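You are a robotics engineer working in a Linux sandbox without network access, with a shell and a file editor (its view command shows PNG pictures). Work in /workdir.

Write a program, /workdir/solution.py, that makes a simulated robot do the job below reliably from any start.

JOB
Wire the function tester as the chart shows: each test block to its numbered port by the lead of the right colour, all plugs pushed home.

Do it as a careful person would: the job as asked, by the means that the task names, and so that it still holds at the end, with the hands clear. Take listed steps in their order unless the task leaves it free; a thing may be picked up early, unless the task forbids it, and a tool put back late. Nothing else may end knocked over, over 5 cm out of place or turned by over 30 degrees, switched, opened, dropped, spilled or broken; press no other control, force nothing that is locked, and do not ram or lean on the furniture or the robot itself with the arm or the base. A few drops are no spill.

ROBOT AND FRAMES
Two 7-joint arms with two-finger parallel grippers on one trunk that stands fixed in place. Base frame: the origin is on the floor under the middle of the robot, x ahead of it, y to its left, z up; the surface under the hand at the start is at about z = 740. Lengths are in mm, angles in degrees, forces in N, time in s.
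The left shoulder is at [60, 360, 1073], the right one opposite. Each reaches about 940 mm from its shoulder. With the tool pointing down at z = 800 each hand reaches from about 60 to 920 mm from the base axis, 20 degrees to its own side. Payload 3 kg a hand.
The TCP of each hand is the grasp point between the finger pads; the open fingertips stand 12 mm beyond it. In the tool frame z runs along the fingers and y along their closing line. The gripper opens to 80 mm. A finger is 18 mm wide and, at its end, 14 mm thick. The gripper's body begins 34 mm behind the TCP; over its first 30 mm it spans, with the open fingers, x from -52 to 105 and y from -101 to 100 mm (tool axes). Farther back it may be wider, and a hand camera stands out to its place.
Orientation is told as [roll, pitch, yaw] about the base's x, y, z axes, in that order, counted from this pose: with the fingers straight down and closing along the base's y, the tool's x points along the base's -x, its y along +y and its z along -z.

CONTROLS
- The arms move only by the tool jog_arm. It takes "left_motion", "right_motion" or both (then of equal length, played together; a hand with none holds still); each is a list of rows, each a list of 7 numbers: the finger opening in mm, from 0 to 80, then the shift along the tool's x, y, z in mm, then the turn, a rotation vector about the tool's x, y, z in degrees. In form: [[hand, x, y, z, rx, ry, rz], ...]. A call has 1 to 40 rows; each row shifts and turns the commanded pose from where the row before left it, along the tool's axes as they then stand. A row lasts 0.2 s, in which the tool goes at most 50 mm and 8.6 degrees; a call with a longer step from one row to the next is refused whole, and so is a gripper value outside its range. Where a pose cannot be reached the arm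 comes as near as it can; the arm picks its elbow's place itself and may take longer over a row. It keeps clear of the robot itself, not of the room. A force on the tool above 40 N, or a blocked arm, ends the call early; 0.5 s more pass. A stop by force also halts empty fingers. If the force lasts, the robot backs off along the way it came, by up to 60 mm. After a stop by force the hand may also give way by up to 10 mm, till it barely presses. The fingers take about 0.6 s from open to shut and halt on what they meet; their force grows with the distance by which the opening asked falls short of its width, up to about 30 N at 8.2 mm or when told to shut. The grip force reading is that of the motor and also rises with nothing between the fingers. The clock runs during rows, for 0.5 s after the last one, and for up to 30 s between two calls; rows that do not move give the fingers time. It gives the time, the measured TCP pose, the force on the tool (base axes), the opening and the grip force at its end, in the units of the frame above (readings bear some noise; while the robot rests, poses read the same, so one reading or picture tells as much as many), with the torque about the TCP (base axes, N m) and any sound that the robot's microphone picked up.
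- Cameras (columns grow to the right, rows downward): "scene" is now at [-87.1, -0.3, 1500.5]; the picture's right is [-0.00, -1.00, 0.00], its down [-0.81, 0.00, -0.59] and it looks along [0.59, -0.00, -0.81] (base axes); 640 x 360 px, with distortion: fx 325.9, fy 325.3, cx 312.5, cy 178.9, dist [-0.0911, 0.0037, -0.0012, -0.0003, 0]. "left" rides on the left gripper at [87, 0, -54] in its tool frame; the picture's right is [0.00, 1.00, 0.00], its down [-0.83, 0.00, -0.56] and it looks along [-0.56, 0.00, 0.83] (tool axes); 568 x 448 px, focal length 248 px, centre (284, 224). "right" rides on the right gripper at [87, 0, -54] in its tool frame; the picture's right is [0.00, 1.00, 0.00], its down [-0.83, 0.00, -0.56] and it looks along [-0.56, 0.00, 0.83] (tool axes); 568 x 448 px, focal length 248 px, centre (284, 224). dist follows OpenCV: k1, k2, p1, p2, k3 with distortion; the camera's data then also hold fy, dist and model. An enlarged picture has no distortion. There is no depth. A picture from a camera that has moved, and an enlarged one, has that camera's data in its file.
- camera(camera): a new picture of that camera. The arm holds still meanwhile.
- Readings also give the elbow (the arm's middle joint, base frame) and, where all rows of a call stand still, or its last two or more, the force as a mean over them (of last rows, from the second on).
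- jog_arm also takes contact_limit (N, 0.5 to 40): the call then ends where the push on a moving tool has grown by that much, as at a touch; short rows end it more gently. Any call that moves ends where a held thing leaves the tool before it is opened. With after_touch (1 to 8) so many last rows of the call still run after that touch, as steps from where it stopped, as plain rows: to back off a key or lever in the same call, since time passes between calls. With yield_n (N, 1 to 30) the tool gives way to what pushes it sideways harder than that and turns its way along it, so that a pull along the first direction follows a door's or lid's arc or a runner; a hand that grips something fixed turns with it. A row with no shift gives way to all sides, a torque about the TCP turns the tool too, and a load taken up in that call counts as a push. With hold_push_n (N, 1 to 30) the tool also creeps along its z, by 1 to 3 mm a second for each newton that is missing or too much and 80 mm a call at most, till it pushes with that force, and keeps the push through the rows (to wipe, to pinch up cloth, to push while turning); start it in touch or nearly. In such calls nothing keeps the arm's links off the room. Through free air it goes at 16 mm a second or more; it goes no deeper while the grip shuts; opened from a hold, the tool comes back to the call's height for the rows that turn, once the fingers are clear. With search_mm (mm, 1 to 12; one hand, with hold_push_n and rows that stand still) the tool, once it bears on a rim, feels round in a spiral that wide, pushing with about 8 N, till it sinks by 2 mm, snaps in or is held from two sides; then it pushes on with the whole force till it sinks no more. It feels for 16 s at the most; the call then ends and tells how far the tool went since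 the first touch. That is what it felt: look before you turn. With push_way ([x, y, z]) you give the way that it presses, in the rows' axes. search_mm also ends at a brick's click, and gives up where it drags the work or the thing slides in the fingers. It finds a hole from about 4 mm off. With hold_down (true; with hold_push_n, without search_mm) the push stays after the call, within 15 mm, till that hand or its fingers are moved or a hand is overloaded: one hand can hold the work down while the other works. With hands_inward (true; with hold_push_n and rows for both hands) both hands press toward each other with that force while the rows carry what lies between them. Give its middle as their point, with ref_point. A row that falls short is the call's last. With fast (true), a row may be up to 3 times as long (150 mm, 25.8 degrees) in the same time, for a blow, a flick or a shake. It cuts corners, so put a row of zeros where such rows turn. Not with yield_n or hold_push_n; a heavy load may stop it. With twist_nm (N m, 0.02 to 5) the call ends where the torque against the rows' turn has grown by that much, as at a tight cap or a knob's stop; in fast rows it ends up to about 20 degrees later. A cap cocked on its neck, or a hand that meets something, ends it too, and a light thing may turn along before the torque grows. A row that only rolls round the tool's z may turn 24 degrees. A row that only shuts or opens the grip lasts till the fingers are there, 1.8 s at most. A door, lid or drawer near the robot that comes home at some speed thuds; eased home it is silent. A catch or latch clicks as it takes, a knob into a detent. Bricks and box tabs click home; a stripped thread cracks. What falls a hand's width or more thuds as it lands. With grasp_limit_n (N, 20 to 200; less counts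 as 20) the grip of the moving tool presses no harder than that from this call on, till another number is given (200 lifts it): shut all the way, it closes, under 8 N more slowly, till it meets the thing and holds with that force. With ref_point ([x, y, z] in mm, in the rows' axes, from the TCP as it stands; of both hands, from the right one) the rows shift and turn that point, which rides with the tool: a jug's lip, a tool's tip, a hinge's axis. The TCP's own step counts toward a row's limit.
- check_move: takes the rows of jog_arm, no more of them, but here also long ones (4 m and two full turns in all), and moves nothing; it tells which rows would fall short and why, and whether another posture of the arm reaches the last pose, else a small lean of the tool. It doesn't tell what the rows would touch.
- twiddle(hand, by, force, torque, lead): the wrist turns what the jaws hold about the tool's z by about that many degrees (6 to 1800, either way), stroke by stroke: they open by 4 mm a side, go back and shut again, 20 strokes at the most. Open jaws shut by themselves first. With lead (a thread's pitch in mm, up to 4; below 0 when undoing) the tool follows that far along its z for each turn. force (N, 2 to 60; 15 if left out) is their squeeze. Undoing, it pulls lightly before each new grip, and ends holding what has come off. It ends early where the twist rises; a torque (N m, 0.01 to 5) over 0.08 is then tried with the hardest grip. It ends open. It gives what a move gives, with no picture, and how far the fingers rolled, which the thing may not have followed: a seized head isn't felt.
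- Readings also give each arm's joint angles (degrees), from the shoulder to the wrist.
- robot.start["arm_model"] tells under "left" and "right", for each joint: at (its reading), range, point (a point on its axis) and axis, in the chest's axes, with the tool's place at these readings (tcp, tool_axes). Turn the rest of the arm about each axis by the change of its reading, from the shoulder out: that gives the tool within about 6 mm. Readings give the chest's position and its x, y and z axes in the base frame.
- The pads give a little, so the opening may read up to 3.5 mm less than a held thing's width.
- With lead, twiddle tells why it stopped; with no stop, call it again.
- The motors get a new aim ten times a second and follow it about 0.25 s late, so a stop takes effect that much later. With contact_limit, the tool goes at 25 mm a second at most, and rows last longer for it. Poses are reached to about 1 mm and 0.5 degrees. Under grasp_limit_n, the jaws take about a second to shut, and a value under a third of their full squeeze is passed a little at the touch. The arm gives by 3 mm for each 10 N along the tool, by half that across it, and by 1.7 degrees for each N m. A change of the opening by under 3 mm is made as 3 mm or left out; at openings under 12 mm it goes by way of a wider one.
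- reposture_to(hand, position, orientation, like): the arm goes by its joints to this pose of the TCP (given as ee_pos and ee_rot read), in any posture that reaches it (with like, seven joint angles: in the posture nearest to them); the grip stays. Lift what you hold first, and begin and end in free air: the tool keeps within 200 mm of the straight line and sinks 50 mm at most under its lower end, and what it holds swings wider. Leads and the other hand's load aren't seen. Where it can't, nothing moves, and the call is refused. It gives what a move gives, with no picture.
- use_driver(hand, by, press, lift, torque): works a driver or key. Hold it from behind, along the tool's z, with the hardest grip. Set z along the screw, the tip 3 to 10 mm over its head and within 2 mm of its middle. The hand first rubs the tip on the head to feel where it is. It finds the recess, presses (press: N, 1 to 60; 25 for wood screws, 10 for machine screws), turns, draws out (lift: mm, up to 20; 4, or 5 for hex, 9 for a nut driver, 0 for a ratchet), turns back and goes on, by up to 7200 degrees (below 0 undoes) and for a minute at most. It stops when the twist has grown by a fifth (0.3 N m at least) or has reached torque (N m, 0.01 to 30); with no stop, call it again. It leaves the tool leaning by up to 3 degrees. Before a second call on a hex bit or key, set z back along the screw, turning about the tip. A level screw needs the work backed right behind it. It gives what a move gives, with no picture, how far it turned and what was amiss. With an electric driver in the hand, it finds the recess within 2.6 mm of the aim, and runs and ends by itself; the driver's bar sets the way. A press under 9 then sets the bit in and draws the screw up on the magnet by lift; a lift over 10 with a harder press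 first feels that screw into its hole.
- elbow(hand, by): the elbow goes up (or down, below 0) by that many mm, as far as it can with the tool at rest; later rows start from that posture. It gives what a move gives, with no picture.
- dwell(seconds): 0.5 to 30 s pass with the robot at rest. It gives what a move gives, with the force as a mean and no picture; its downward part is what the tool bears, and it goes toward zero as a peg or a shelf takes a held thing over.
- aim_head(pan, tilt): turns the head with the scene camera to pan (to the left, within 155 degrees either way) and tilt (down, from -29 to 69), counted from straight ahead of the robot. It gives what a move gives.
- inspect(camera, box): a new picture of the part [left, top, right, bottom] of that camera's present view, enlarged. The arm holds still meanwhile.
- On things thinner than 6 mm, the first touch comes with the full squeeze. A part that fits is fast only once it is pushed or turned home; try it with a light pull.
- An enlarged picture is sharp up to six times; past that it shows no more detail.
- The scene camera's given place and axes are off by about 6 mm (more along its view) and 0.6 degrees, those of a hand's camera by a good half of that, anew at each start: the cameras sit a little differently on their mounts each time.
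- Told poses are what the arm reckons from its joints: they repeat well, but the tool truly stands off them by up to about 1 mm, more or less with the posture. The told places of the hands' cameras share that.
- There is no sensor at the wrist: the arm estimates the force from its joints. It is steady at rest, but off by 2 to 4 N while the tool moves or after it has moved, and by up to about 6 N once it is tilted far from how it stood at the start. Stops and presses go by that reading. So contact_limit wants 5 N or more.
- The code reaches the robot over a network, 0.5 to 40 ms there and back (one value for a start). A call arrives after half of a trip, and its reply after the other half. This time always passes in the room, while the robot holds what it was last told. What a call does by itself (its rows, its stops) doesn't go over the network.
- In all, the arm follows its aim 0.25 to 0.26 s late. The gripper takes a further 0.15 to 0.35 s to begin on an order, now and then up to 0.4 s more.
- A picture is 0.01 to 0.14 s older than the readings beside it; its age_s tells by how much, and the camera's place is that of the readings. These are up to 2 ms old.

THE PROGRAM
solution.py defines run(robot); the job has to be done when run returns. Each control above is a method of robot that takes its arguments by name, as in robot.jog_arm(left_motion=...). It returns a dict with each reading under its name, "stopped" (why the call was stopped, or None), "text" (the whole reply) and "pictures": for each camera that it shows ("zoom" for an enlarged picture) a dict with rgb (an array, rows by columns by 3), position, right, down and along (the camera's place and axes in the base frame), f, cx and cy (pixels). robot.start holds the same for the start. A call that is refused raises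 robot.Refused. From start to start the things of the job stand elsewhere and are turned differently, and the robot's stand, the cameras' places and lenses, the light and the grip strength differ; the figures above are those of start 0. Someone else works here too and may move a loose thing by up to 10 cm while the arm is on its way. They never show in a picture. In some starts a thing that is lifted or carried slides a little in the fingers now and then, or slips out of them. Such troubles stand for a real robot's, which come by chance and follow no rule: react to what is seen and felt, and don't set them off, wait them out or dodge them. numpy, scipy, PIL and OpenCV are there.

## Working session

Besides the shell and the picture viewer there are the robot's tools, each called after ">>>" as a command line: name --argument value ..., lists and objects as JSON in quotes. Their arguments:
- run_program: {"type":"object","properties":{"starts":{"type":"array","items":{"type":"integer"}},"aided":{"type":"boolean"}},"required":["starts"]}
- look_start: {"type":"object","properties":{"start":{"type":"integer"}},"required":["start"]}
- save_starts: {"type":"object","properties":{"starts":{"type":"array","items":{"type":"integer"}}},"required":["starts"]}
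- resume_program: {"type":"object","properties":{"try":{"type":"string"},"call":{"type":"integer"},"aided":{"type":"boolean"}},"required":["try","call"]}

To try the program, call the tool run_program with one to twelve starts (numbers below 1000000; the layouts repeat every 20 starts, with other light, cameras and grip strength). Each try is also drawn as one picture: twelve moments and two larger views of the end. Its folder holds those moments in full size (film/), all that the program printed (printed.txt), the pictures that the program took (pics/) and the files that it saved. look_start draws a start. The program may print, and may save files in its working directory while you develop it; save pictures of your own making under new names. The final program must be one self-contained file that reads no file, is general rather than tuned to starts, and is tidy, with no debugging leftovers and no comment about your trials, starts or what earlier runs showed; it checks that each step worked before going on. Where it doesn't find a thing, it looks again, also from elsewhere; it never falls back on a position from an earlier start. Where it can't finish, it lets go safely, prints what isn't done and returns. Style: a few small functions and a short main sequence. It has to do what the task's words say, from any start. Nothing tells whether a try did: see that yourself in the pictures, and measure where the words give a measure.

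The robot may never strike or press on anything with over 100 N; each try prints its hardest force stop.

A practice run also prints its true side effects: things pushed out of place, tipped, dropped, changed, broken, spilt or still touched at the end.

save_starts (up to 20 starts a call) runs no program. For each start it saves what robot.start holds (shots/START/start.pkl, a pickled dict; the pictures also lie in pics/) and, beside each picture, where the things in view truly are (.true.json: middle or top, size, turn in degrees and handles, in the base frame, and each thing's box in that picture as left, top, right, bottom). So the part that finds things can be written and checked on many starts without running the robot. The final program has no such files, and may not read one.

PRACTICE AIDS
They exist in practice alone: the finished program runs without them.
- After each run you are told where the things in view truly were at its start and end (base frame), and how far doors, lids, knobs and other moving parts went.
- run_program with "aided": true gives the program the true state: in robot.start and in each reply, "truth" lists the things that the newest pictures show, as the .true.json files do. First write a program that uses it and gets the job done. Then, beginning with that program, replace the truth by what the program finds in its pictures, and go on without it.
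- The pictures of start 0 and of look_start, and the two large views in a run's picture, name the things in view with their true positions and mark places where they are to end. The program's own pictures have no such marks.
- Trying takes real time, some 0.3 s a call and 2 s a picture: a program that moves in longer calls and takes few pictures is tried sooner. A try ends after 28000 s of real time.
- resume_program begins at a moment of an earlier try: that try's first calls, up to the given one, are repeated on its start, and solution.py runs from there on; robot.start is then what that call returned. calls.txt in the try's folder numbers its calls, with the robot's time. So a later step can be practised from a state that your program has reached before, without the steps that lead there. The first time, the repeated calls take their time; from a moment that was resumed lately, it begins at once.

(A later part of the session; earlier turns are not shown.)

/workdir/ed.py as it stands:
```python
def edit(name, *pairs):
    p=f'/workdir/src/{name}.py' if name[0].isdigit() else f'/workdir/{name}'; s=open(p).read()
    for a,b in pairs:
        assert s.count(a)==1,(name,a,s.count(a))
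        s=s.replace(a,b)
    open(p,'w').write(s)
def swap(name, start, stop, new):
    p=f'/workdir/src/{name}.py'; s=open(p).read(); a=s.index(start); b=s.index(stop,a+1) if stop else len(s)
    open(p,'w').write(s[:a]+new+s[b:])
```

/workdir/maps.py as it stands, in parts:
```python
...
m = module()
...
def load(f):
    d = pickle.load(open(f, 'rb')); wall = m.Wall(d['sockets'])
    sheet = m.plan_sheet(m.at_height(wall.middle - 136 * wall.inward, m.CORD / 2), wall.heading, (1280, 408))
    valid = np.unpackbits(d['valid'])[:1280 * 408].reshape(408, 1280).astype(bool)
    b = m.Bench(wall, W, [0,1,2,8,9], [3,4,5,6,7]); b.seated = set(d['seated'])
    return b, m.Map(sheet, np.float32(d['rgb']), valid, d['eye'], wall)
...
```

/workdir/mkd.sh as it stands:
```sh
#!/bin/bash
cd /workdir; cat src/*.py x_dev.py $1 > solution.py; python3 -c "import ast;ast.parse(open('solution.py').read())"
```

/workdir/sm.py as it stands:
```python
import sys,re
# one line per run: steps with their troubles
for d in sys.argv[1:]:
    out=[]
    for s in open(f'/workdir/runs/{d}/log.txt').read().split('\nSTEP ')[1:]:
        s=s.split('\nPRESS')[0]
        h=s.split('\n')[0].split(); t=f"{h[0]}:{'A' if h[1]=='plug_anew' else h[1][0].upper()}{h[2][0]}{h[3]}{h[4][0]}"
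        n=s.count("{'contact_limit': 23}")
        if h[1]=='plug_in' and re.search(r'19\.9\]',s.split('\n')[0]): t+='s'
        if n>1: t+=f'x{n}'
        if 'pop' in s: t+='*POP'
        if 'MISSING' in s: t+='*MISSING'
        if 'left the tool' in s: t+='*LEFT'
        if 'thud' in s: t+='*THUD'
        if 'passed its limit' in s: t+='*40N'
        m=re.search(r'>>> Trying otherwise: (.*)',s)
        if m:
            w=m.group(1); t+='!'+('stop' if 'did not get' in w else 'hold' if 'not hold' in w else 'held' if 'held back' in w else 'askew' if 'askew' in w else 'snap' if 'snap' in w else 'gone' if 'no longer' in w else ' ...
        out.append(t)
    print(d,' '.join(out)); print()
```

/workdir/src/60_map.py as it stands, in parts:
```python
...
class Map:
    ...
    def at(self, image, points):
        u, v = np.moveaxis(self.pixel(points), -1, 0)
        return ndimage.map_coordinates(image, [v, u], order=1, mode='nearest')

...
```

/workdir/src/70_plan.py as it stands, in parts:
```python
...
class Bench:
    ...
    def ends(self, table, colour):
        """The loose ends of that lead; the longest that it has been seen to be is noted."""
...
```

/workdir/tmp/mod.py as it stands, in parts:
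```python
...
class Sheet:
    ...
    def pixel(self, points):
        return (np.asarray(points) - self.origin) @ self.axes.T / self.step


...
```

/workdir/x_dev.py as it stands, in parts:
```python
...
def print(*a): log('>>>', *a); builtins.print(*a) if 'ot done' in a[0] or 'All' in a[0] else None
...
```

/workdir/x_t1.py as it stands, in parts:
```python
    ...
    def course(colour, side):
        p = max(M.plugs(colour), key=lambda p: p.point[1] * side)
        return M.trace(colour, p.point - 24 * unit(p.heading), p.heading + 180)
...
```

```bash
cd /workdir; grep -E "STEP|unreach|>>>|heard|CORD" runs/036_start1084/log.txt | cut -c1-420
```

```text
STEP 1 lay_out blue - left cost 87 open 14 [478.7 -64.9  13. ] 160 0 -> [408.6 -91.   16. ] 110 L 520.0 gap 94 0.5s
  CORD [-4.2  0.9  8.5]
STEP 2 plug_in blue 6 right cost 100 open 28 [ 432.2 -153.5   15.4] -69 15.0 -> [555.8 -74.   48. ] 0 L 520.0 gap 141 0.4s
   960s r 20 {'contact_limit': 23} [553.6 -74.7  46.5] 0 19 w 14.2 F [-2.9 -3.2  2.2] [ -3  36  30 123 -79  24 -86] stopped in row 16 (right hand): changed by as much as was as heard: snap HELD b 4.4 -0.3 -6.5 t90
STEP 3 plug_in green 8 right cost 134 open 28 [ 373.4 -303.6   15.4] -68 15.0 -> [ 555.8 -244.4   48. ] 0 L 400.0 gap 199 0.7s
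   1003s r 20 {'contact_limit': 23} [ 552.7 -244.5   47.9] 0 15 w 14.2 F [-1.3 -2.1  0.1] [  -8   27   13  135  -69    7 -108] stopped in row 17 (right hand): changed by as much as was as heard: snap HELD g 5.3 -0.5 -7.9 t90
  unreach left [ 321. -336.  755.]7 [ 321. -336.  940.]7 [ 378. -280. 1185.]-0 [ 416.  -71. 1185.]-0 [ 501. -360.  830.]-0 [ 556. -360.  788.]-0 left hand would fall short: row 6, 9, 10, 11, 12, 17, 18 (row 6: the arm would meet the other arm; short by 48.0 mm and 9.0 degrees; no clear posture reaches the last pose from here)
  unreach right [ 321. -336.  755.]7 [ 321. -336.  940.]7 [ 378. -338. 1185.]-0 [ 416.  -71. 1185.]-0 [ 501. -360.  830.]-0 [ 556. -360.  788.]-0 right hand would fall short: row 6, 7, 8, 9, 10, 11, 18, 19 (row 6: joint 2, 4 at its end (1 is at the shoulder); short by 35.0 mm and 23.0 degrees; another posture of the arm reaches the last pose)
  unreach right [ 321. -336.  755.]7 [ 321. -336.  940.]7 [ 378. -338. 1185.]-0 [ 432. -417. 1185.]-0 [ 501. -119.  830.]-0 [ 556. -120.  788.]-0 right hand would fall short: row 6, 7, 8, 9, 10, 11 (row 6: joint 2, 4 at its end (1 is at the shoulder); short by 35.0 mm and 23.0 degrees; another posture of the arm reaches the last pose)
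  unreach left [ 321. -336.  755.]7 [ 321. -336.  940.]7 [ 378. -280. 1185.]-0 [ 416. -273. 1185.]-0 [ 501. -119.  830.]-0 [ 556. -120.  788.]-0 left hand would fall short: row 6, 9, 10, 11, 12, 13 (row 6: the arm would meet the other arm; short by 48.0 mm and 9.0 degrees; another posture of the arm reaches the last pose)
  unreach left [ 329. -337.  753.]60 [ 329. -337.  830.]60 [ 357. -398.  830.]60 [ 357. -398.  756.]60 left hand would fall short: row 9, 10 (row 9: the arm is stretched; short by 8.0 mm and 0.0 degrees; no clear posture reaches the last pose from here; it does with the tool turned by [-29.0, -8.0, 0.0] degrees about the base axes)
STEP 4 lay_out white - right cost 182 open 43 [ 328.7 -337.3   13. ] -120 0 -> [ 356.8 -398.2   16. ] -120 L 420.0 gap 244 6.4s
  CORD [0.  0.  2.5]
>>> Trying otherwise: the right hand does not hold what it should.
>>> Not done: after many tries some leads are still loose (white).
```

```bash
cd /workdir; cat maps.py | head -40; cat > t_br.py <<'E'
import sys,cv2
from maps import *
ims=[]
for f in sys.argv[1:]:
    r,n=f.split('/'); b,t=load(f'runs/{r[:3]}_start{r[4:]}/m{int(n):02d}.pkl'); im=np.uint8(t.rgb).copy(); im[~t.valid]//=2; im[t.labels==4]=(255,0,255)
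    for c in m.COLOURS:
        for e in b.ends(t,c):
            print(f,c,e.plug and e.plug.point.round(),len(e.course),t.at(t.inside,e.course[[0,-1]]).round(),e.brinks)
            cv2.polylines(im,[np.int32(t.pixel(e.course))],False,(0,255,255),1)
    ims.append(im)
cv2.imwrite('tmp/a.png',np.vstack(ims)[:,:,::-1])
E
python3 t_br.py 036_1084/4 035_1084/1 029_751/9
```

```text
import pickle, numpy as np, types
from fake import module
m = module()
W={'red':[0,4],'blue':[1,6],'yellow':[2,3],'green':[5,8],'white':[7,9]}
def load(f):
    d = pickle.load(open(f, 'rb')); wall = m.Wall(d['sockets'])
    sheet = m.plan_sheet(m.at_height(wall.middle - 136 * wall.inward, m.CORD / 2), wall.heading, (1280, 408))
    valid = np.unpackbits(d['valid'])[:1280 * 408].reshape(408, 1280).astype(bool)
    b = m.Bench(wall, W, [0,1,2,8,9], [3,4,5,6,7]); b.seated = set(d['seated'])
    return b, m.Map(sheet, np.float32(d['rgb']), valid, d['eye'], wall)
def hands():
    rob = types.SimpleNamespace(start=pickle.load(open('shots/0/start.pkl','rb')))
    m.Hand.reaches = lambda *a: True
    return [m.Hand(rob, s) for s in m.SIDES]
036_1084/4 white [ 325. -336.  748.] 9 [19. 58.] []
036_1084/4 white None 9 [58. 19.] []
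035_1084/1 green [447.  25. 748.] 86 [162. 122.] []
035_1084/1 green [ 407. -403.  748.] 86 [128. 175.] []
035_1084/1 blue [427. 344. 748.] 110 [142.  50.] []
035_1084/1 blue [ 337. -200.  748.] 111 [ 60. 154.] []
035_1084/1 white None 59 [ 3. 68.] [array([ 287.94397327, -351.31463498,  742.5       ])]
029_751/9 red [413. 545. 748.] 111 [111.  81.] []
029_751/9 red [498.   1. 748.] 111 [ 95. 118.] []
029_751/9 yellow [396.  89. 748.] 81 [169.  15.] []
029_751/9 green [ 307. -143.  748.] 86 [ 75. 103.] []
029_751/9 green [332. 287. 748.] 86 [95. 69.] []
029_751/9 blue [ 426. -172.  748.] 111 [167.  37.] []
029_751/9 blue [306. 365. 748.] 111 [ 68. 154.] []
029_751/9 white None 62 [ 4. 68.] [array([240.49485273, -50.86675067, 742.5       ])]
```

View /workdir/tmp/a.png

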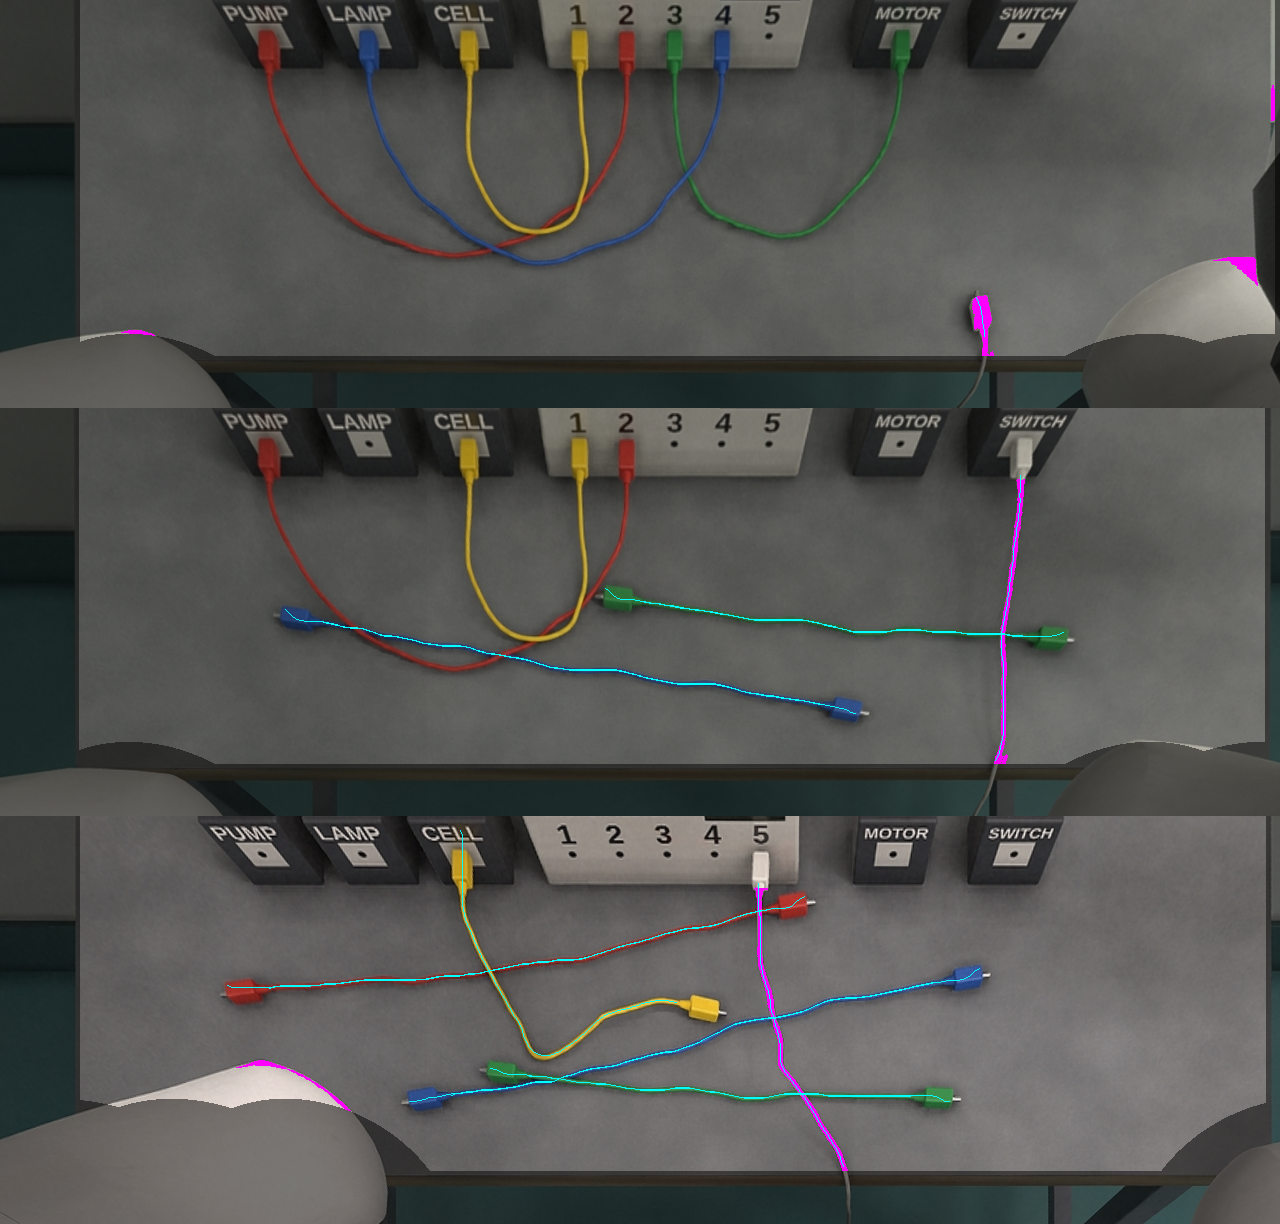

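```bash
cd /workdir; python3 - <<'E'
from ed import edit
edit('70_plan',('''        brinks = [course[0] for plug, course in ends if not plug and table.at(table.inside, course[:1]) < 10]
''','''        tips = [tip for plug, course in ends if not plug for tip in course[[0, -1]]]
        brinks = [tip for tip in tips if table.at(table.inside, tip[None]) < 22][:1]
'''))
E
python3 t_br.py 036_1084/4 035_1084/1 029_751/9 | grep white
cat > t_br2.py <<'E'
import sys,glob
from maps import *
from multiprocessing import Pool
def f(p):
    b,t=load(p); out=[]
    for c in m.COLOURS:
        es=b.ends(t,c)
        if es and es[0].brinks: out.append((p,c,es[0].brinks[0].round()))
    return out
if __name__=='__main__':
    fs=sorted(glob.glob('runs/02[69]_*/m*.pkl')+glob.glob('runs/030_*/m*.pkl')); print(len(fs))
    with Pool(4) as P:
        for o in P.map(f,fs):
            for x in o: print(x)
E
time python3 t_br2.py; ./mkd.sh
```

```text
036_1084/4 white [ 325. -336.  748.] 9 [19. 58.] [array([ 303.94565928, -340.54874288,  742.5       ])]
036_1084/4 white None 9 [58. 19.] [array([ 303.94565928, -340.54874288,  742.5       ])]
035_1084/1 white None 59 [ 3. 68.] [array([ 287.94397327, -351.31463498,  742.5       ])]
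029_751/9 white None 62 [ 4. 68.] [array([240.49485273, -50.86675067, 742.5       ])]
563
('runs/029_start751/m08.pkl', 'white', array([239., -66., 742.]))
('runs/029_start751/m09.pkl', 'white', array([240., -51., 742.]))
real	2m2.600s
user	3m54.421s
sys	0m4.290s
```

>>> run_program --starts '[1021,1084,1210,1231,1252,1273,1294,1315,1336,1357,1378,1399]' --aided true

```text
start 1021: the program ran to its end; ended at 1065 s after 555 calls; force stops 0; side effects: none; picture: runs/037_start1021/film.png
truly, at the start (base frame, mm): red lead middle [433.0, 162.0, 743.0]; red plug middle [463.0, 436.0, 747.0], turned -96.0 degrees; red plug middle [399.0, -112.0, 747.0], turned -104.0 degrees; blue lead middle [289.0, 58.0, 743.0]; blue plug middle [309.0, 333.0, 747.0], turned -93.0 degrees; blue plug middle [274.0, -217.0, 747.0], turned -88.0 degrees; yellow lead middle [474.0, -30.0, 743.0]; yellow plug middle [472.0, 155.0, 747.0], turned -100.0 degrees; yellow plug middle [473.0, -216.0, 747.0], turned -78.0 degrees; green lead middle [315.0, 5.0, 743.0]; green plug middle [324.0, 221.0, 747.0], turned -92.0 degrees; green plug middle [311.0, -211.0, 747.0], turned -96.0 degrees; white lead middle [360.0, 71.0, 743.0]; white plug middle [372.0, 296.0, 747.0], turned -93.0 degrees; white plug middle [343.0, -155.0, 747.0], turned -87.0 degrees; wiring chart middle [757.0, -58.0, 906.0], turned -93.0 degrees
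truly, at the end (base frame, mm): red lead middle [394.0, 234.0, 755.0]; red plug middle [508.0, 405.0, 780.0], turned -78.0 degrees; red plug middle [508.0, 65.0, 780.0], turned -157.0 degrees; blue lead middle [390.0, 149.0, 757.0]; blue plug middle [508.0, -25.0, 780.0], turned 90.0 degrees; blue plug middle [508.0, 310.0, 780.0], turned -180.0 degrees; yellow lead middle [411.0, 161.0, 760.0]; yellow plug middle [508.0, 110.0, 780.0], turned -4.0 degrees; yellow plug middle [508.0, 215.0, 780.0], turned -159.0 degrees; green lead middle [407.0, -89.0, 759.0]; green plug middle [508.0, -195.0, 780.0], turned 92.0 degrees; green plug middle [508.0, 20.0, 780.0], turned 19.0 degrees; white lead middle [404.0, -188.0, 757.0]; white plug middle [508.0, -310.0, 780.0], turned 33.0 degrees; white plug middle [508.0, -70.0, 780.0], turned 129.0 degrees
All leads are plugged in as the chart shows.

start 1084: the program ran to its end; ended at 997 s after 533 calls; force stops 2, the hardest at 40 N; side effects: none; picture: runs/037_start1084/film.png
truly, at the start (base frame, mm): red lead middle [525.0, 21.0, 743.0]; red plug middle [497.0, 296.0, 747.0], turned -84.0 degrees; red plug middle [548.0, -253.0, 747.0], turned -93.0 degrees; blue lead middle [385.0, 72.0, 743.0]; blue plug middle [428.0, 344.0, 747.0], turned -97.0 degrees; blue plug middle [347.0, -201.0, 747.0], turned -92.0 degrees; yellow lead middle [488.0, -20.0, 743.0]; yellow plug middle [493.0, 165.0, 747.0], turned -103.0 degrees; yellow plug middle [480.0, -206.0, 747.0], turned -80.0 degrees; green lead middle [426.0, -190.0, 743.0]; green plug middle [448.0, 25.0, 747.0], turned -95.0 degrees; green plug middle [408.0, -405.0, 747.0], turned -99.0 degrees; white lead middle [515.0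, -86.0, 743.0]; white plug middle [526.0, 140.0, 748.0], turned -96.0 degrees; white plug middle [501.0, -311.0, 747.0], turned -88.0 degrees; wiring chart middle [838.0, -76.0, 906.0], turned -92.0 degrees
truly, at the end (base frame, mm): red lead middle [441.0, 185.0, 758.0]; red plug middle [558.0, 15.0, 780.0], turned 171.0 degrees; red plug middle [558.0, 355.0, 780.0], turned 90.0 degrees; blue lead middle [439.0, 98.0, 758.0]; blue plug middle [558.0, 260.0, 780.0], turned 31.0 degrees; blue plug middle [558.0, -75.0, 780.0], turned -90.0 degrees; yellow lead middle [462.0, 114.0, 759.0]; yellow plug middle [558.0, 60.0, 780.0], turned -46.0 degrees; yellow plug middle [558.0, 165.0, 780.0], turned 171.0 degrees; green lead middle [456.0, -139.0, 759.0]; green plug middle [558.0, -30.0, 780.0], turned -90.0 degrees; green plug middle [558.0, -245.0, 780.0], turned 125.0 degrees; white lead middle [454.0, -237.0, 759.0]; white plug middle [558.0, -360.0, 780.0], turned -25.0 degrees; white plug middle [558.0, -120.0, 781.0], turned 2.0 degrees
All leads are plugged in as the chart shows.

start 1210: the program ran to its end; ended at 922 s after 488 calls; force stops 0; side effects: none; picture: runs/037_start1210/film.png
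truly, at the start (base frame, mm): red lead middle [453.0, 108.0, 743.0]; red plug middle [452.0, 383.0, 747.0], turned -90.0 degrees; red plug middle [449.0, -168.0, 747.0], turned -97.0 degrees; blue lead middle [342.0, 153.0, 743.0]; blue plug middle [375.0, 427.0, 747.0], turned -95.0 degrees; blue plug middle [314.0, -121.0, 747.0], turned -90.0 degrees; yellow lead middle [507.0, 117.0, 743.0]; yellow plug middle [480.0, 301.0, 747.0], turned -93.0 degrees; yellow plug middle [530.0, -67.0, 747.0], turned -70.0 degrees; green lead middle [358.0, 1.0, 743.0]; green plug middle [367.0, 216.0, 747.0], turned -92.0 degrees; green plug middle [353.0, -215.0, 747.0], turned -96.0 degrees; white lead middle [408.0, -115.0, 743.0]; white plug middle [436.0, 109.0, 747.0], turned -98.0 degrees; white plug middle [376.0, -338.0, 747.0], turned -91.0 degrees; wiring chart middle [832.0, -25.0, 906.0], turned -84.0 degrees
truly, at the end (base frame, mm): red lead middle [441.0, 236.0, 757.0]; red plug middle [558.0, 405.0, 780.0], turned -147.0 degrees; red plug middle [558.0, 65.0, 780.0], turned -90.0 degrees; blue lead middle [439.0, 149.0, 758.0]; blue plug middle [558.0, 310.0, 780.0], turned 161.0 degrees; blue plug middle [558.0, -25.0, 780.0], turned -90.0 degrees; yellow lead middle [461.0, 162.0, 763.0]; yellow plug middle [558.0, 215.0, 780.0], turned -90.0 degrees; yellow plug middle [558.0, 110.0, 780.0], turned 27.0 degrees; green lead middle [456.0, -88.0, 761.0]; green plug middle [558.0, 20.0, 780.0], turned 150.0 degrees; green plug middle [558.0, -195.0, 780.0], turned 64.0 degrees; white lead middle [454.0, -194.0, 758.0]; white plug middle [558.0, -70.0, 780.0], turned -90.0 degrees; white plug middle [558.0, -310.0, 780.0], turned 137.0 degrees
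All leads are plugged in as the chart shows.

start 1231: the program ran to its end; ended at 1196 s after 660 calls; force stops 0; side effects: none; picture: runs/037_start1231/film.png
truly, at the start (base frame, mm): red lead middle [456.0, 271.0, 743.0]; red plug middle [413.0, 543.0, 747.0], turned -84.0 degrees; red plug middle [496.0, -1.0, 747.0], turned -83.0 degrees; blue lead middle [363.0, 96.0, 743.0]; blue plug middle [306.0, 365.0, 747.0], turned -71.0 degrees; blue plug middle [426.0, -172.0, 747.0], turned -73.0 degrees; yellow lead middle [452.0, 140.0, 743.0]; yellow plug middle [464.0, 323.0, 747.0], turned 47.0 degrees; yellow plug middle [462.0, -45.0, 747.0], turned -91.0 degrees; green lead middle [316.0, 73.0, 743.0]; green plug middle [332.0, 288.0, 747.0], turned -81.0 degrees; green plug middle [307.0, -143.0, 747.0], turned -144.0 degrees; white lead middle [434.0, 52.0, 743.0]; white plug middle [388.0, 273.0, 747.0], turned -81.0 degrees; white plug middle [479.0, -169.0, 747.0], turned -74.0 degrees; stickers carton middle [823.0, 603.0, 845.0], turned -92.0 degrees
truly, at the end (base frame, mm): red lead middle [396.0, 352.0, 756.0]; red plug middle [508.0, 505.0, 780.0], turned -22.0 degrees; red plug middle [508.0, 165.0, 780.0], turned -90.0 degrees; blue lead middle [395.0, 238.0, 754.0]; blue plug middle [508.0, 75.0, 780.0], turned 90.0 degrees; blue plug middle [508.0, 410.0, 780.0], turned -149.0 degrees; yellow lead middle [415.0, 275.0, 769.0]; yellow plug middle [508.0, 210.0, 780.0], turned 90.0 degrees; yellow plug middle [508.0, 315.0, 780.0], turned 148.0 degrees; green lead middle [407.0, 20.0, 761.0]; green plug middle [508.0, 120.0, 780.0], turned 90.0 degrees; green plug middle [508.0, -95.0, 780.0], turned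 -161.0 degrees; white lead middle [408.0, -77.0, 760.0]; white plug middle [508.0, 30.0, 780.0], turned 161.0 degrees; white plug middle [508.0, -210.0, 780.0], turned -174.0 degrees
All leads are plugged in as the chart shows.

start 1252: the program ran to its end; ended at 1122 s after 634 calls; force stops 0; side effects: none; picture: runs/037_start1252/film.png
truly, at the start (base frame, mm): red lead middle [481.0, 130.0, 744.0]; red plug middle [420.0, 399.0, 747.0], turned -62.0 degrees; red plug middle [543.0, -138.0, 747.0], turned -91.0 degrees; blue lead middle [421.0, -18.0, 743.0]; blue plug middle [373.0, 253.0, 747.0], turned -70.0 degrees; blue plug middle [468.0, -289.0, 747.0], turned 77.0 degrees; yellow lead middle [520.0, 116.0, 744.0]; yellow plug middle [529.0, 301.0, 747.0], turned -106.0 degrees; yellow plug middle [508.0, -69.0, 748.0], turned -93.0 degrees; green lead middle [449.0, 56.0, 744.0]; green plug middle [495.0, 266.0, 747.0], turned -69.0 degrees; green plug middle [375.0, -145.0, 747.0], turned -133.0 degrees; white lead middle [403.0, -45.0, 744.0]; white plug middle [400.0, 181.0, 748.0], turned -84.0 degrees; white plug middle [398.0, -270.0, 747.0], turned -83.0 degrees; wiring chart middle [820.0, 89.0, 906.0], turned -93.0 degrees
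truly, at the end (base frame, mm): red lead middle [444.0, 228.0, 754.0]; red plug middle [558.0, 405.0, 780.0], turned 3.0 degrees; red plug middle [558.0, 65.0, 780.0], turned 131.0 degrees; blue lead middle [439.0, 148.0, 758.0]; blue plug middle [558.0, 310.0, 780.0], turned 59.0 degrees; blue plug middle [558.0, -25.0, 780.0], turned -90.0 degrees; yellow lead middle [463.0, 165.0, 762.0]; yellow plug middle [558.0, 215.0, 780.0], turned -5.0 degrees; yellow plug middle [558.0, 110.0, 780.0], turned -90.0 degrees; green lead middle [456.0, -86.0, 759.0]; green plug middle [558.0, 20.0, 780.0], turned 45.0 degrees; green plug middle [558.0, -195.0, 780.0], turned 14.0 degrees; white lead middle [455.0, -189.0, 758.0]; white plug middle [558.0, -70.0, 780.0], turned -86.0 degrees; white plug middle [558.0, -310.0, 780.0], turned 106.0 degrees
All leads are plugged in as the chart shows.

start 1273: the program ran to its end; ended at 1010 s after 531 calls; force stops 0; side effects: none; picture: runs/037_start1273/film.png
truly, at the start (base frame, mm): red lead middle [493.0, -8.0, 743.0]; red plug middle [457.0, 266.0, 747.0], turned -82.0 degrees; red plug middle [524.0, -282.0, 747.0], turned -90.0 degrees; blue lead middle [407.0, 120.0, 743.0]; blue plug middle [422.0, 395.0, 747.0], turned -88.0 degrees; blue plug middle [387.0, -155.0, 747.0], turned 83.0 degrees; yellow lead middle [531.0, 95.0, 743.0]; yellow plug middle [535.0, 280.0, 747.0], turned -102.0 degrees; yellow plug middle [524.0, -91.0, 747.0], turned -80.0 degrees; green lead middle [421.0, -73.0, 744.0]; green plug middle [367.0, 135.0, 747.0], turned -67.0 degrees; green plug middle [483.0, -280.0, 747.0], turned -88.0 degrees; white lead middle [424.0, -27.0, 744.0]; white plug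 middle [398.0, 189.0, 750.0], turned 21.0 degrees; white plug middle [398.0, -247.0, 747.0], turned -164.0 degrees; wiring chart middle [832.0, 141.0, 906.0], turned -92.0 degrees
truly, at the end (base frame, mm): red lead middle [443.0, 230.0, 756.0]; red plug middle [558.0, 405.0, 780.0], turned 61.0 degrees; red plug middle [558.0, 65.0, 780.0], turned -90.0 degrees; blue lead middle [439.0, 147.0, 758.0]; blue plug middle [558.0, 310.0, 780.0], turned 121.0 degrees; blue plug middle [558.0, -25.0, 780.0], turned -90.0 degrees; yellow lead middle [462.0, 160.0, 759.0]; yellow plug middle [558.0, 110.0, 780.0], turned 22.0 degrees; yellow plug middle [558.0, 215.0, 780.0], turned -121.0 degrees; green lead middle [456.0, -91.0, 760.0]; green plug middle [558.0, -195.0, 780.0], turned 30.0 degrees; green plug middle [558.0, 20.0, 780.0], turned 90.0 degrees; white lead middle [455.0, -189.0, 757.0]; white plug middle [558.0, -70.0, 780.0], turned -122.0 degrees; white plug middle [558.0, -310.0, 780.0], turned 143.0 degrees
All leads are plugged in as the chart shows.

start 1294: the program ran to its end; ended at 943 s after 502 calls; force stops 0; side effects: none; picture: runs/037_start1294/film.png
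truly, at the start (base frame, mm): red lead middle [523.0, 75.0, 743.0]; red plug middle [509.0, 350.0, 747.0], turned -89.0 degrees; red plug middle [539.0, -200.0, 747.0], turned -95.0 degrees; blue lead middle [387.0, 143.0, 743.0]; blue plug middle [387.0, 419.0, 747.0], turned -89.0 degrees; blue plug middle [392.0, -132.0, 747.0], turned -84.0 degrees; yellow lead middle [585.0, -12.0, 743.0]; yellow plug middle [587.0, 174.0, 747.0], turned -102.0 degrees; yellow plug middle [578.0, -197.0, 747.0], turned -80.0 degrees; green lead middle [425.0, -30.0, 743.0]; green plug middle [421.0, 185.0, 747.0], turned -88.0 degrees; green plug middle [435.0, -246.0, 747.0], turned -92.0 degrees; white lead middle [529.0, 79.0, 744.0]; white plug middle [554.0, 302.0, 747.0], turned -78.0 degrees; white plug middle [479.0, -139.0, 747.0], turned -144.0 degrees
truly, at the end (base frame, mm): red lead middle [491.0, 278.0, 758.0]; red plug middle [608.0, 115.0, 780.0], turned 63.0 degrees; red plug middle [608.0, 455.0, 780.0], turned 90.0 degrees; blue lead middle [489.0, 199.0, 758.0]; blue plug middle [608.0, 360.0, 780.0], turned -165.0 degrees; blue plug middle [608.0, 25.0, 780.0], turned -90.0 degrees; yellow lead middle [514.0, 218.0, 760.0]; yellow plug middle [608.0, 265.0, 780.0], turned -166.0 degrees; yellow plug middle [608.0, 160.0, 780.0], turned -172.0 degrees; green lead middle [506.0, -38.0, 759.0]; green plug middle [608.0, 70.0, 780.0], turned 109.0 degrees; green plug middle [608.0, -145.0, 780.0], turned 134.0 degrees; white lead middle [505.0, -138.0, 757.0]; white plug middle [608.0, -20.0, 780.0], turned 23.0 degrees; white plug middle [608.0, -260.0, 780.0], turned -179.0 degrees
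All leads are plugged in as the chart shows.

start 1315: the program ran to its end; ended at 1077 s after 572 calls; force stops 0; side effects: none; picture: runs/037_start1315/film.png
truly, at the start (base frame, mm): red lead middle [453.0, 67.0, 743.0]; red plug middle [480.0, 342.0, 747.0], turned -95.0 degrees; red plug middle [421.0, -207.0, 747.0], turned -103.0 degrees; blue lead middle [285.0, 36.0, 743.0]; blue plug middle [294.0, 311.0, 747.0], turned 89.0 degrees; blue plug middle [286.0, -240.0, 747.0], turned 88.0 degrees; yellow lead middle [474.0, 83.0, 743.0]; yellow plug middle [492.0, 268.0, 747.0], turned -106.0 degrees; yellow plug middle [453.0, -101.0, 747.0], turned -84.0 degrees; green lead middle [308.0, 26.0, 743.0]; green plug middle [304.0, 242.0, 747.0], turned 159.0 degrees; green plug middle [318.0, -189.0, 747.0], turned -75.0 degrees; white lead middle [332.0, 112.0, 744.0]; white plug middle [357.0, 337.0, 747.0], turned -103.0 degrees; white plug middle [302.0, -112.0, 748.0], turned -98.0 degrees; wiring chart middle [801.0, 112.0, 906.0], turned -94.0 degrees
truly, at the end (base frame, mm): red lead middle [392.0, 280.0, 756.0]; red plug middle [508.0, 455.0, 780.0], turned -90.0 degrees; red plug middle [508.0, 115.0, 780.0], turned 22.0 degrees; blue lead middle [390.0, 198.0, 758.0]; blue plug middle [508.0, 25.0, 780.0], turned 90.0 degrees; blue plug middle [508.0, 360.0, 780.0], turned -35.0 degrees; yellow lead middle [412.0, 213.0, 762.0]; yellow plug middle [508.0, 160.0, 780.0], turned 90.0 degrees; yellow plug middle [508.0, 265.0, 780.0], turned 98.0 degrees; green lead middle [406.0, -39.0, 761.0]; green plug middle [508.0, -145.0, 780.0], turned -62.0 degrees; green plug middle [508.0, 70.0, 780.0], turned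 21.0 degrees; white lead middle [404.0, -144.0, 758.0]; white plug middle [508.0, -20.0, 780.0], turned -90.0 degrees; white plug middle [508.0, -260.0, 780.0], turned 169.0 degrees
All leads are plugged in as the chart shows.

start 1336: the program ran to its end; ended at 1275 s after 681 calls; force stops 0; side effects: none; picture: runs/037_start1336/film.png
truly, at the start (base frame, mm): red lead middle [535.0, -2.0, 743.0]; red plug middle [539.0, 274.0, 747.0], turned -91.0 degrees; red plug middle [526.0, -278.0, 747.0], turned -97.0 degrees; blue lead middle [354.0, 110.0, 743.0]; blue plug middle [392.0, 383.0, 747.0], turned -96.0 degrees; blue plug middle [321.0, -164.0, 747.0], turned -91.0 degrees; yellow lead middle [529.0, -2.0, 745.0]; yellow plug middle [500.0, 181.0, 747.0], turned 139.0 degrees; yellow plug middle [579.0, -181.0, 747.0], turned -67.0 degrees; green lead middle [375.0, -83.0, 743.0]; green plug middle [369.0, 133.0, 747.0], turned -88.0 degrees; green plug middle [384.0, -299.0, 747.0], turned -92.0 degrees; white lead middle [490.0, -154.0, 743.0]; white plug middle [496.0, 72.0, 747.0], turned 81.0 degrees; white plug middle [477.0, -379.0, 747.0], turned 76.0 degrees; wiring chart middle [833.0, -17.0, 906.0], turned -89.0 degrees
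truly, at the end (base frame, mm): red lead middle [444.0, 180.0, 757.0]; red plug middle [558.0, 355.0, 780.0], turned -90.0 degrees; red plug middle [558.0, 15.0, 780.0], turned 76.0 degrees; blue lead middle [440.0, 92.0, 757.0]; blue plug middle [558.0, -75.0, 780.0], turned 19.0 degrees; blue plug middle [558.0, 260.0, 780.0], turned 90.0 degrees; yellow lead middle [461.0, 113.0, 761.0]; yellow plug middle [558.0, 60.0, 780.0], turned 91.0 degrees; yellow plug middle [558.0, 165.0, 780.0], turned -83.0 degrees; green lead middle [456.0, -135.0, 760.0]; green plug middle [558.0, -245.0, 780.0], turned 171.0 degrees; green plug middle [558.0, -30.0, 780.0], turned 90.0 degrees; white lead middle [453.0, -240.0, 762.0]; white plug middle [558.0, -120.0, 780.0], turned -90.0 degrees; white plug middle [558.0, -360.0, 781.0], turned -7.0 degrees
All leads are plugged in as the chart shows.

start 1357: the program ran to its end; ended at 943 s after 500 calls; force stops 0; side effects: none; picture: runs/037_start1357/film.png
truly, at the start (base frame, mm): red lead middle [579.0, 15.0, 743.0]; red plug middle [520.0, 284.0, 747.0], turned -78.0 degrees; red plug middle [632.0, -256.0, 747.0], turned -85.0 degrees; blue lead middle [506.0, 17.0, 743.0]; blue plug middle [467.0, 290.0, 747.0], turned -85.0 degrees; blue plug middle [553.0, -254.0, 747.0], turned -79.0 degrees; yellow lead middle [623.0, 11.0, 743.0]; yellow plug middle [597.0, 195.0, 747.0], turned -93.0 degrees; yellow plug middle [646.0, -173.0, 747.0], turned -71.0 degrees; green lead middle [453.0, -36.0, 743.0]; green plug middle [468.0, 179.0, 747.0], turned -93.0 degrees; green plug middle [444.0, -252.0, 747.0], turned -97.0 degrees; white lead middle [499.0, -99.0, 744.0]; white plug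 middle [515.0, 126.0, 747.0], turned -91.0 degrees; white plug middle [491.0, -324.0, 747.0], turned -82.0 degrees
truly, at the end (base frame, mm): red lead middle [542.0, 232.0, 757.0]; red plug middle [658.0, 65.0, 780.0], turned 127.0 degrees; red plug middle [658.0, 405.0, 780.0], turned 90.0 degrees; blue lead middle [540.0, 141.0, 756.0]; blue plug middle [658.0, 310.0, 780.0], turned 30.0 degrees; blue plug middle [658.0, -25.0, 780.0], turned 136.0 degrees; yellow lead middle [563.0, 164.0, 761.0]; yellow plug middle [658.0, 215.0, 780.0], turned 40.0 degrees; yellow plug middle [658.0, 110.0, 780.0], turned -121.0 degrees; green lead middle [556.0, -88.0, 760.0]; green plug middle [658.0, 20.0, 780.0], turned 144.0 degrees; green plug middle [658.0, -195.0, 780.0], turned 35.0 degrees; white lead middle [555.0, -189.0, 758.0]; white plug middle [658.0, -310.0, 780.0], turned -145.0 degrees; white plug middle [658.0, -70.0, 780.0], turned 63.0 degrees
All leads are plugged in as the chart shows.

start 1378: the program ran to its end; ended at 960 s after 510 calls; force stops 0; side effects: none; picture: runs/037_start1378/film.png
truly, at the start (base frame, mm): red lead middle [445.0, 71.0, 743.0]; red plug middle [447.0, 347.0, 747.0], turned -90.0 degrees; red plug middle [437.0, -205.0, 747.0], turned -99.0 degrees; blue lead middle [348.0, -125.0, 743.0]; blue plug middle [332.0, 151.0, 747.0], turned -85.0 degrees; blue plug middle [369.0, -400.0, 747.0], turned -80.0 degrees; yellow lead middle [532.0, -31.0, 743.0]; yellow plug middle [522.0, 154.0, 747.0], turned -98.0 degrees; yellow plug middle [538.0, -217.0, 747.0], turned -76.0 degrees; green lead middle [390.0, -201.0, 744.0]; green plug middle [370.0, 14.0, 748.0], turned -81.0 degrees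; green plug middle [412.0, -416.0, 747.0], turned -51.0 degrees; white lead middle [397.0, 20.0, 744.0]; white plug middle [427.0, 243.0, 747.0], turned 87.0 degrees; white plug middle [405.0, -201.0, 748.0], turned -71.0 degrees; wiring chart middle [829.0, 24.0, 906.0], turned -90.0 degrees
truly, at the end (base frame, mm): red lead middle [441.0, 181.0, 758.0]; red plug middle [558.0, 15.0, 780.0], turned 84.0 degrees; red plug middle [558.0, 355.0, 780.0], turned 90.0 degrees; blue lead middle [440.0, 97.0, 758.0]; blue plug middle [558.0, 260.0, 780.0], turned 90.0 degrees; blue plug middle [558.0, -75.0, 780.0], turned -102.0 degrees; yellow lead middle [463.0, 108.0, 760.0]; yellow plug middle [558.0, 165.0, 780.0], turned 104.0 degrees; yellow plug middle [558.0, 60.0, 780.0], turned 109.0 degrees; green lead middle [456.0, -139.0, 759.0]; green plug middle [558.0, -30.0, 780.0], turned -55.0 degrees; green plug middle [558.0, -245.0, 780.0], turned 43.0 degrees; white lead middle [455.0, -241.0, 756.0]; white plug middle [558.0, -120.0, 780.0], turned -28.0 degrees; white plug middle [558.0, -360.0, 779.0], turned -173.0 degrees
All leads are plugged in as the chart shows.

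start 1399: the program ran to its end; ended at 1037 s after 565 calls; force stops 0; side effects: none; picture: runs/037_start1399/film.png
truly, at the start (base frame, mm): red lead middle [517.0, 7.0, 743.0]; red plug middle [501.0, 282.0, 747.0], turned -86.0 degrees; red plug middle [527.0, -269.0, 747.0], turned -94.0 degrees; blue lead middle [341.0, 49.0, 743.0]; blue plug middle [374.0, 322.0, 747.0], turned -95.0 degrees; blue plug middle [314.0, -226.0, 747.0], turned -90.0 degrees; yellow lead middle [555.0, -1.0, 743.0]; yellow plug middle [543.0, 185.0, 747.0], turned -97.0 degrees; yellow plug middle [564.0, -186.0, 747.0], turned -75.0 degrees; green lead middle [450.0, -101.0, 743.0]; green plug middle [445.0, 115.0, 747.0], turned -88.0 degrees; green plug middle [459.0, -316.0, 747.0], turned -92.0 degrees; white lead middle [407.0, -23.0, 743.0]; white plug middle [409.0, 202.0, 747.0], turned -91.0 degrees; white plug middle [401.0, -249.0, 747.0], turned -84.0 degrees; wiring chart middle [810.0, 18.0, 906.0], turned -90.0 degrees
truly, at the end (base frame, mm): red lead middle [441.0, 226.0, 758.0]; red plug middle [558.0, 65.0, 780.0], turned 67.0 degrees; red plug middle [558.0, 405.0, 780.0], turned 90.0 degrees; blue lead middle [439.0, 148.0, 758.0]; blue plug middle [558.0, 310.0, 780.0], turned 60.0 degrees; blue plug middle [558.0, -25.0, 780.0], turned -90.0 degrees; yellow lead middle [464.0, 159.0, 760.0]; yellow plug middle [558.0, 215.0, 780.0], turned 93.0 degrees; yellow plug middle [558.0, 110.0, 780.0], turned -170.0 degrees; green lead middle [456.0, -87.0, 759.0]; green plug middle [558.0, 20.0, 780.0], turned -10.0 degrees; green plug middle [558.0, -195.0, 780.0], turned -144.0 degrees; white lead middle [455.0, -191.0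, 758.0]; white plug middle [558.0, -70.0, 780.0], turned -36.0 degrees; white plug middle [558.0, -310.0, 780.0], turned 161.0 degrees
All leads are plugged in as the chart shows.
```

```bash
cd /workdir; python3 sm.py $(cd runs; ls -d 037_*) | grep -v '^$'; grep -n -E "40 N|exceed|above" runs/037_start1084/log.txt | cut -c1-220 | head; grep -h CORD runs/037_*/log.txt | tr -s ' ' | tr '\n' ';'
```

```text
037_start1021 1:Ry-r 2:Ly-r 3:Pr4rs 4:Lr-r 5:Pr0l 6:Py2l 7:Py3ls 8:Pw7rs 9:Pw9l 10:Lg-l 11:Pg8rs 12:Pg5l 13:Pb1l 14:Pb6r
037_start1084 1:Lw-r 2:Lr-l 3:Ly-r*40N!hold 4:Py2r 5:Py3rs 6:Pr4l 7:Pr0l 8:Pg8r 9:Pg5ls 10:Pw7rx3 11:Pw9r 12:Pb1l 13:Pb6r
037_start1210 1:Ly-l 2:Py2ls 3:Py3ls 4:Pr0l 5:Pr4ls 6:Pw9r 7:Pw7rs 8:Pg8rs 9:Pg5l 10:Pb1l 11:Pb6r
037_start1231 1:Ry-l 2:Ry-l!held 3:Pw7l 4:Ly-l 5:Ly-l 6:Pw9l 7:Pr0lx6 8:Pr4ls 9:Ly-l 10:Py2ls!rest 11:Py2ls!rest 12:Ly-l 13:Py2l 14:Py3ls 15:Pb1ls 16:Pb6rs 17:Pg5ls 18:Pg8r
037_start1252 1:Ry-l 2:Ry-l 3:Ry-l 4:Pr0l 5:Ly-r 6:Lr-l 7:Pr4rs 8:Pg8rs 9:Pg5ls 10:Py2l 11:Py3ls!free 12:Py3ls!free 13:Ay2l*POP 14:Py3l 15:Pw9r 16:Pw7r 17:Pb1ls 18:Pb6r
037_start1273 1:Ry-l 2:Ly-r 3:Pr0l 4:Pr4ls 5:Pw9r 6:Pw7rx16 7:Py3ls 8:Py2ls 9:Pg8ls 10:Pg5l 11:Pb1l 12:Pb6r
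037_start1294 1:Ry-r 2:Ly-r 3:Py2l 4:Py3l 5:Pw9r 6:Pw7ls 7:Pr4l 8:Pr0l 9:Pg8r 10:Pg5l 11:Pb1l 12:Pb6r
037_start1315 1:Ry-l 2:Ry-r 3:Ry-l 4:Lr-r 5:Ly-r 6:Py2rs 7:Py3ls 8:Pr4l 9:Pr0l 10:Pw9rs 11:Pw7ls 12:Pg8rs 13:Pg5l 14:Pb1l 15:Pb6r
037_start1336 1:Ry-l 2:Rr-l 3:Ry-r 4:Lr-l 5:Ly-l 6:Lw-r 7:Py2rs 8:Py3ls 9:Pr4rs 10:Pr0l 11:Pw7rx6!askew 12:Pb6l 13:Pb1l 14:Pg8r 15:Ag5r*POP 16:Pg8rs 17:Pw9rx3 18:Pw7l
037_start1357 1:Ly-l 2:Pr4l 3:Pr0l 4:Py2ls 5:Py3ls 6:Pw7rx6 7:Pw9r 8:Pb1ls 9:Pb6r 10:Pg8r 11:Pg5l
037_start1378 1:Ry-r 2:Ly-r 3:Py3rs 4:Py2l 5:Pr4l 6:Pr0l 7:Pw9rs 8:Pw7rs 9:Pg8rs 10:Pg5r 11:Pb1ls 12:Pb6r
037_start1399 1:Ry-l 2:Ry-r 3:Ry-l 4:Lr-r 5:Ly-l 6:Py2ls 7:Py3ls 8:Pg8r 9:Pg5ls 10:Pr4l 11:Pr0l 12:Pw9r 13:Pw7rs 14:Pb1l 15:Pb6r
67:   149s r 3  [ 483.1 -145.4   15.9] -126 0 w 27.2 F [0.9 1.  1.8] [ 27  27   0 139   0  13 -26] stopped in row 1 (right hand): passed its limit at 40 N (the 
69:   149s r 3  [ 482.8 -145.5   13.3] -126 0 w 27.2 F [-1.3 -1.5  3.1] [ 27  27   0 139   0  13 -26] stopped in row 1 (right hand): passed its limit at 40 N (the 
 CORD [-0.9 0.7 4.5]; CORD [-4.3 -2. 11.5]; CORD [-1.5 0.4 4.5]; CORD [-1.6 1.7 5.5]; CORD [-1.5 -0.6 4.5]; CORD [-1.5 0.4 4.5]; CORD [0. 0. 2.5]; CORD [1.4 1.4 2.5]; CORD [0. 0. 2.5]; CORD [-0.9 0.4 2.5]; CORD [-2.6 -1.3 6.5]; CORD [-2.9 0.1 6.5]; CORD [-1.9 -0.6 2.5]; CORD [ 0.5 -0.9 2.5]; CORD [-0.2 1. 2.5]; CORD [-0.8 0.6 2.5]; CORD [-0.7 0.7 2.5]; CORD [-3.5 3.4 7.5]; CORD [-2.5 2. 6.5]; CORD [-3. 1.8 6.5]; CORD [-1.1 -0.6 3.5]; CORD [-0.9 0.5 2.5]; CORD [-2.5 -0.5 5.5]; CORD [-1.9 0.6 4.5];
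```

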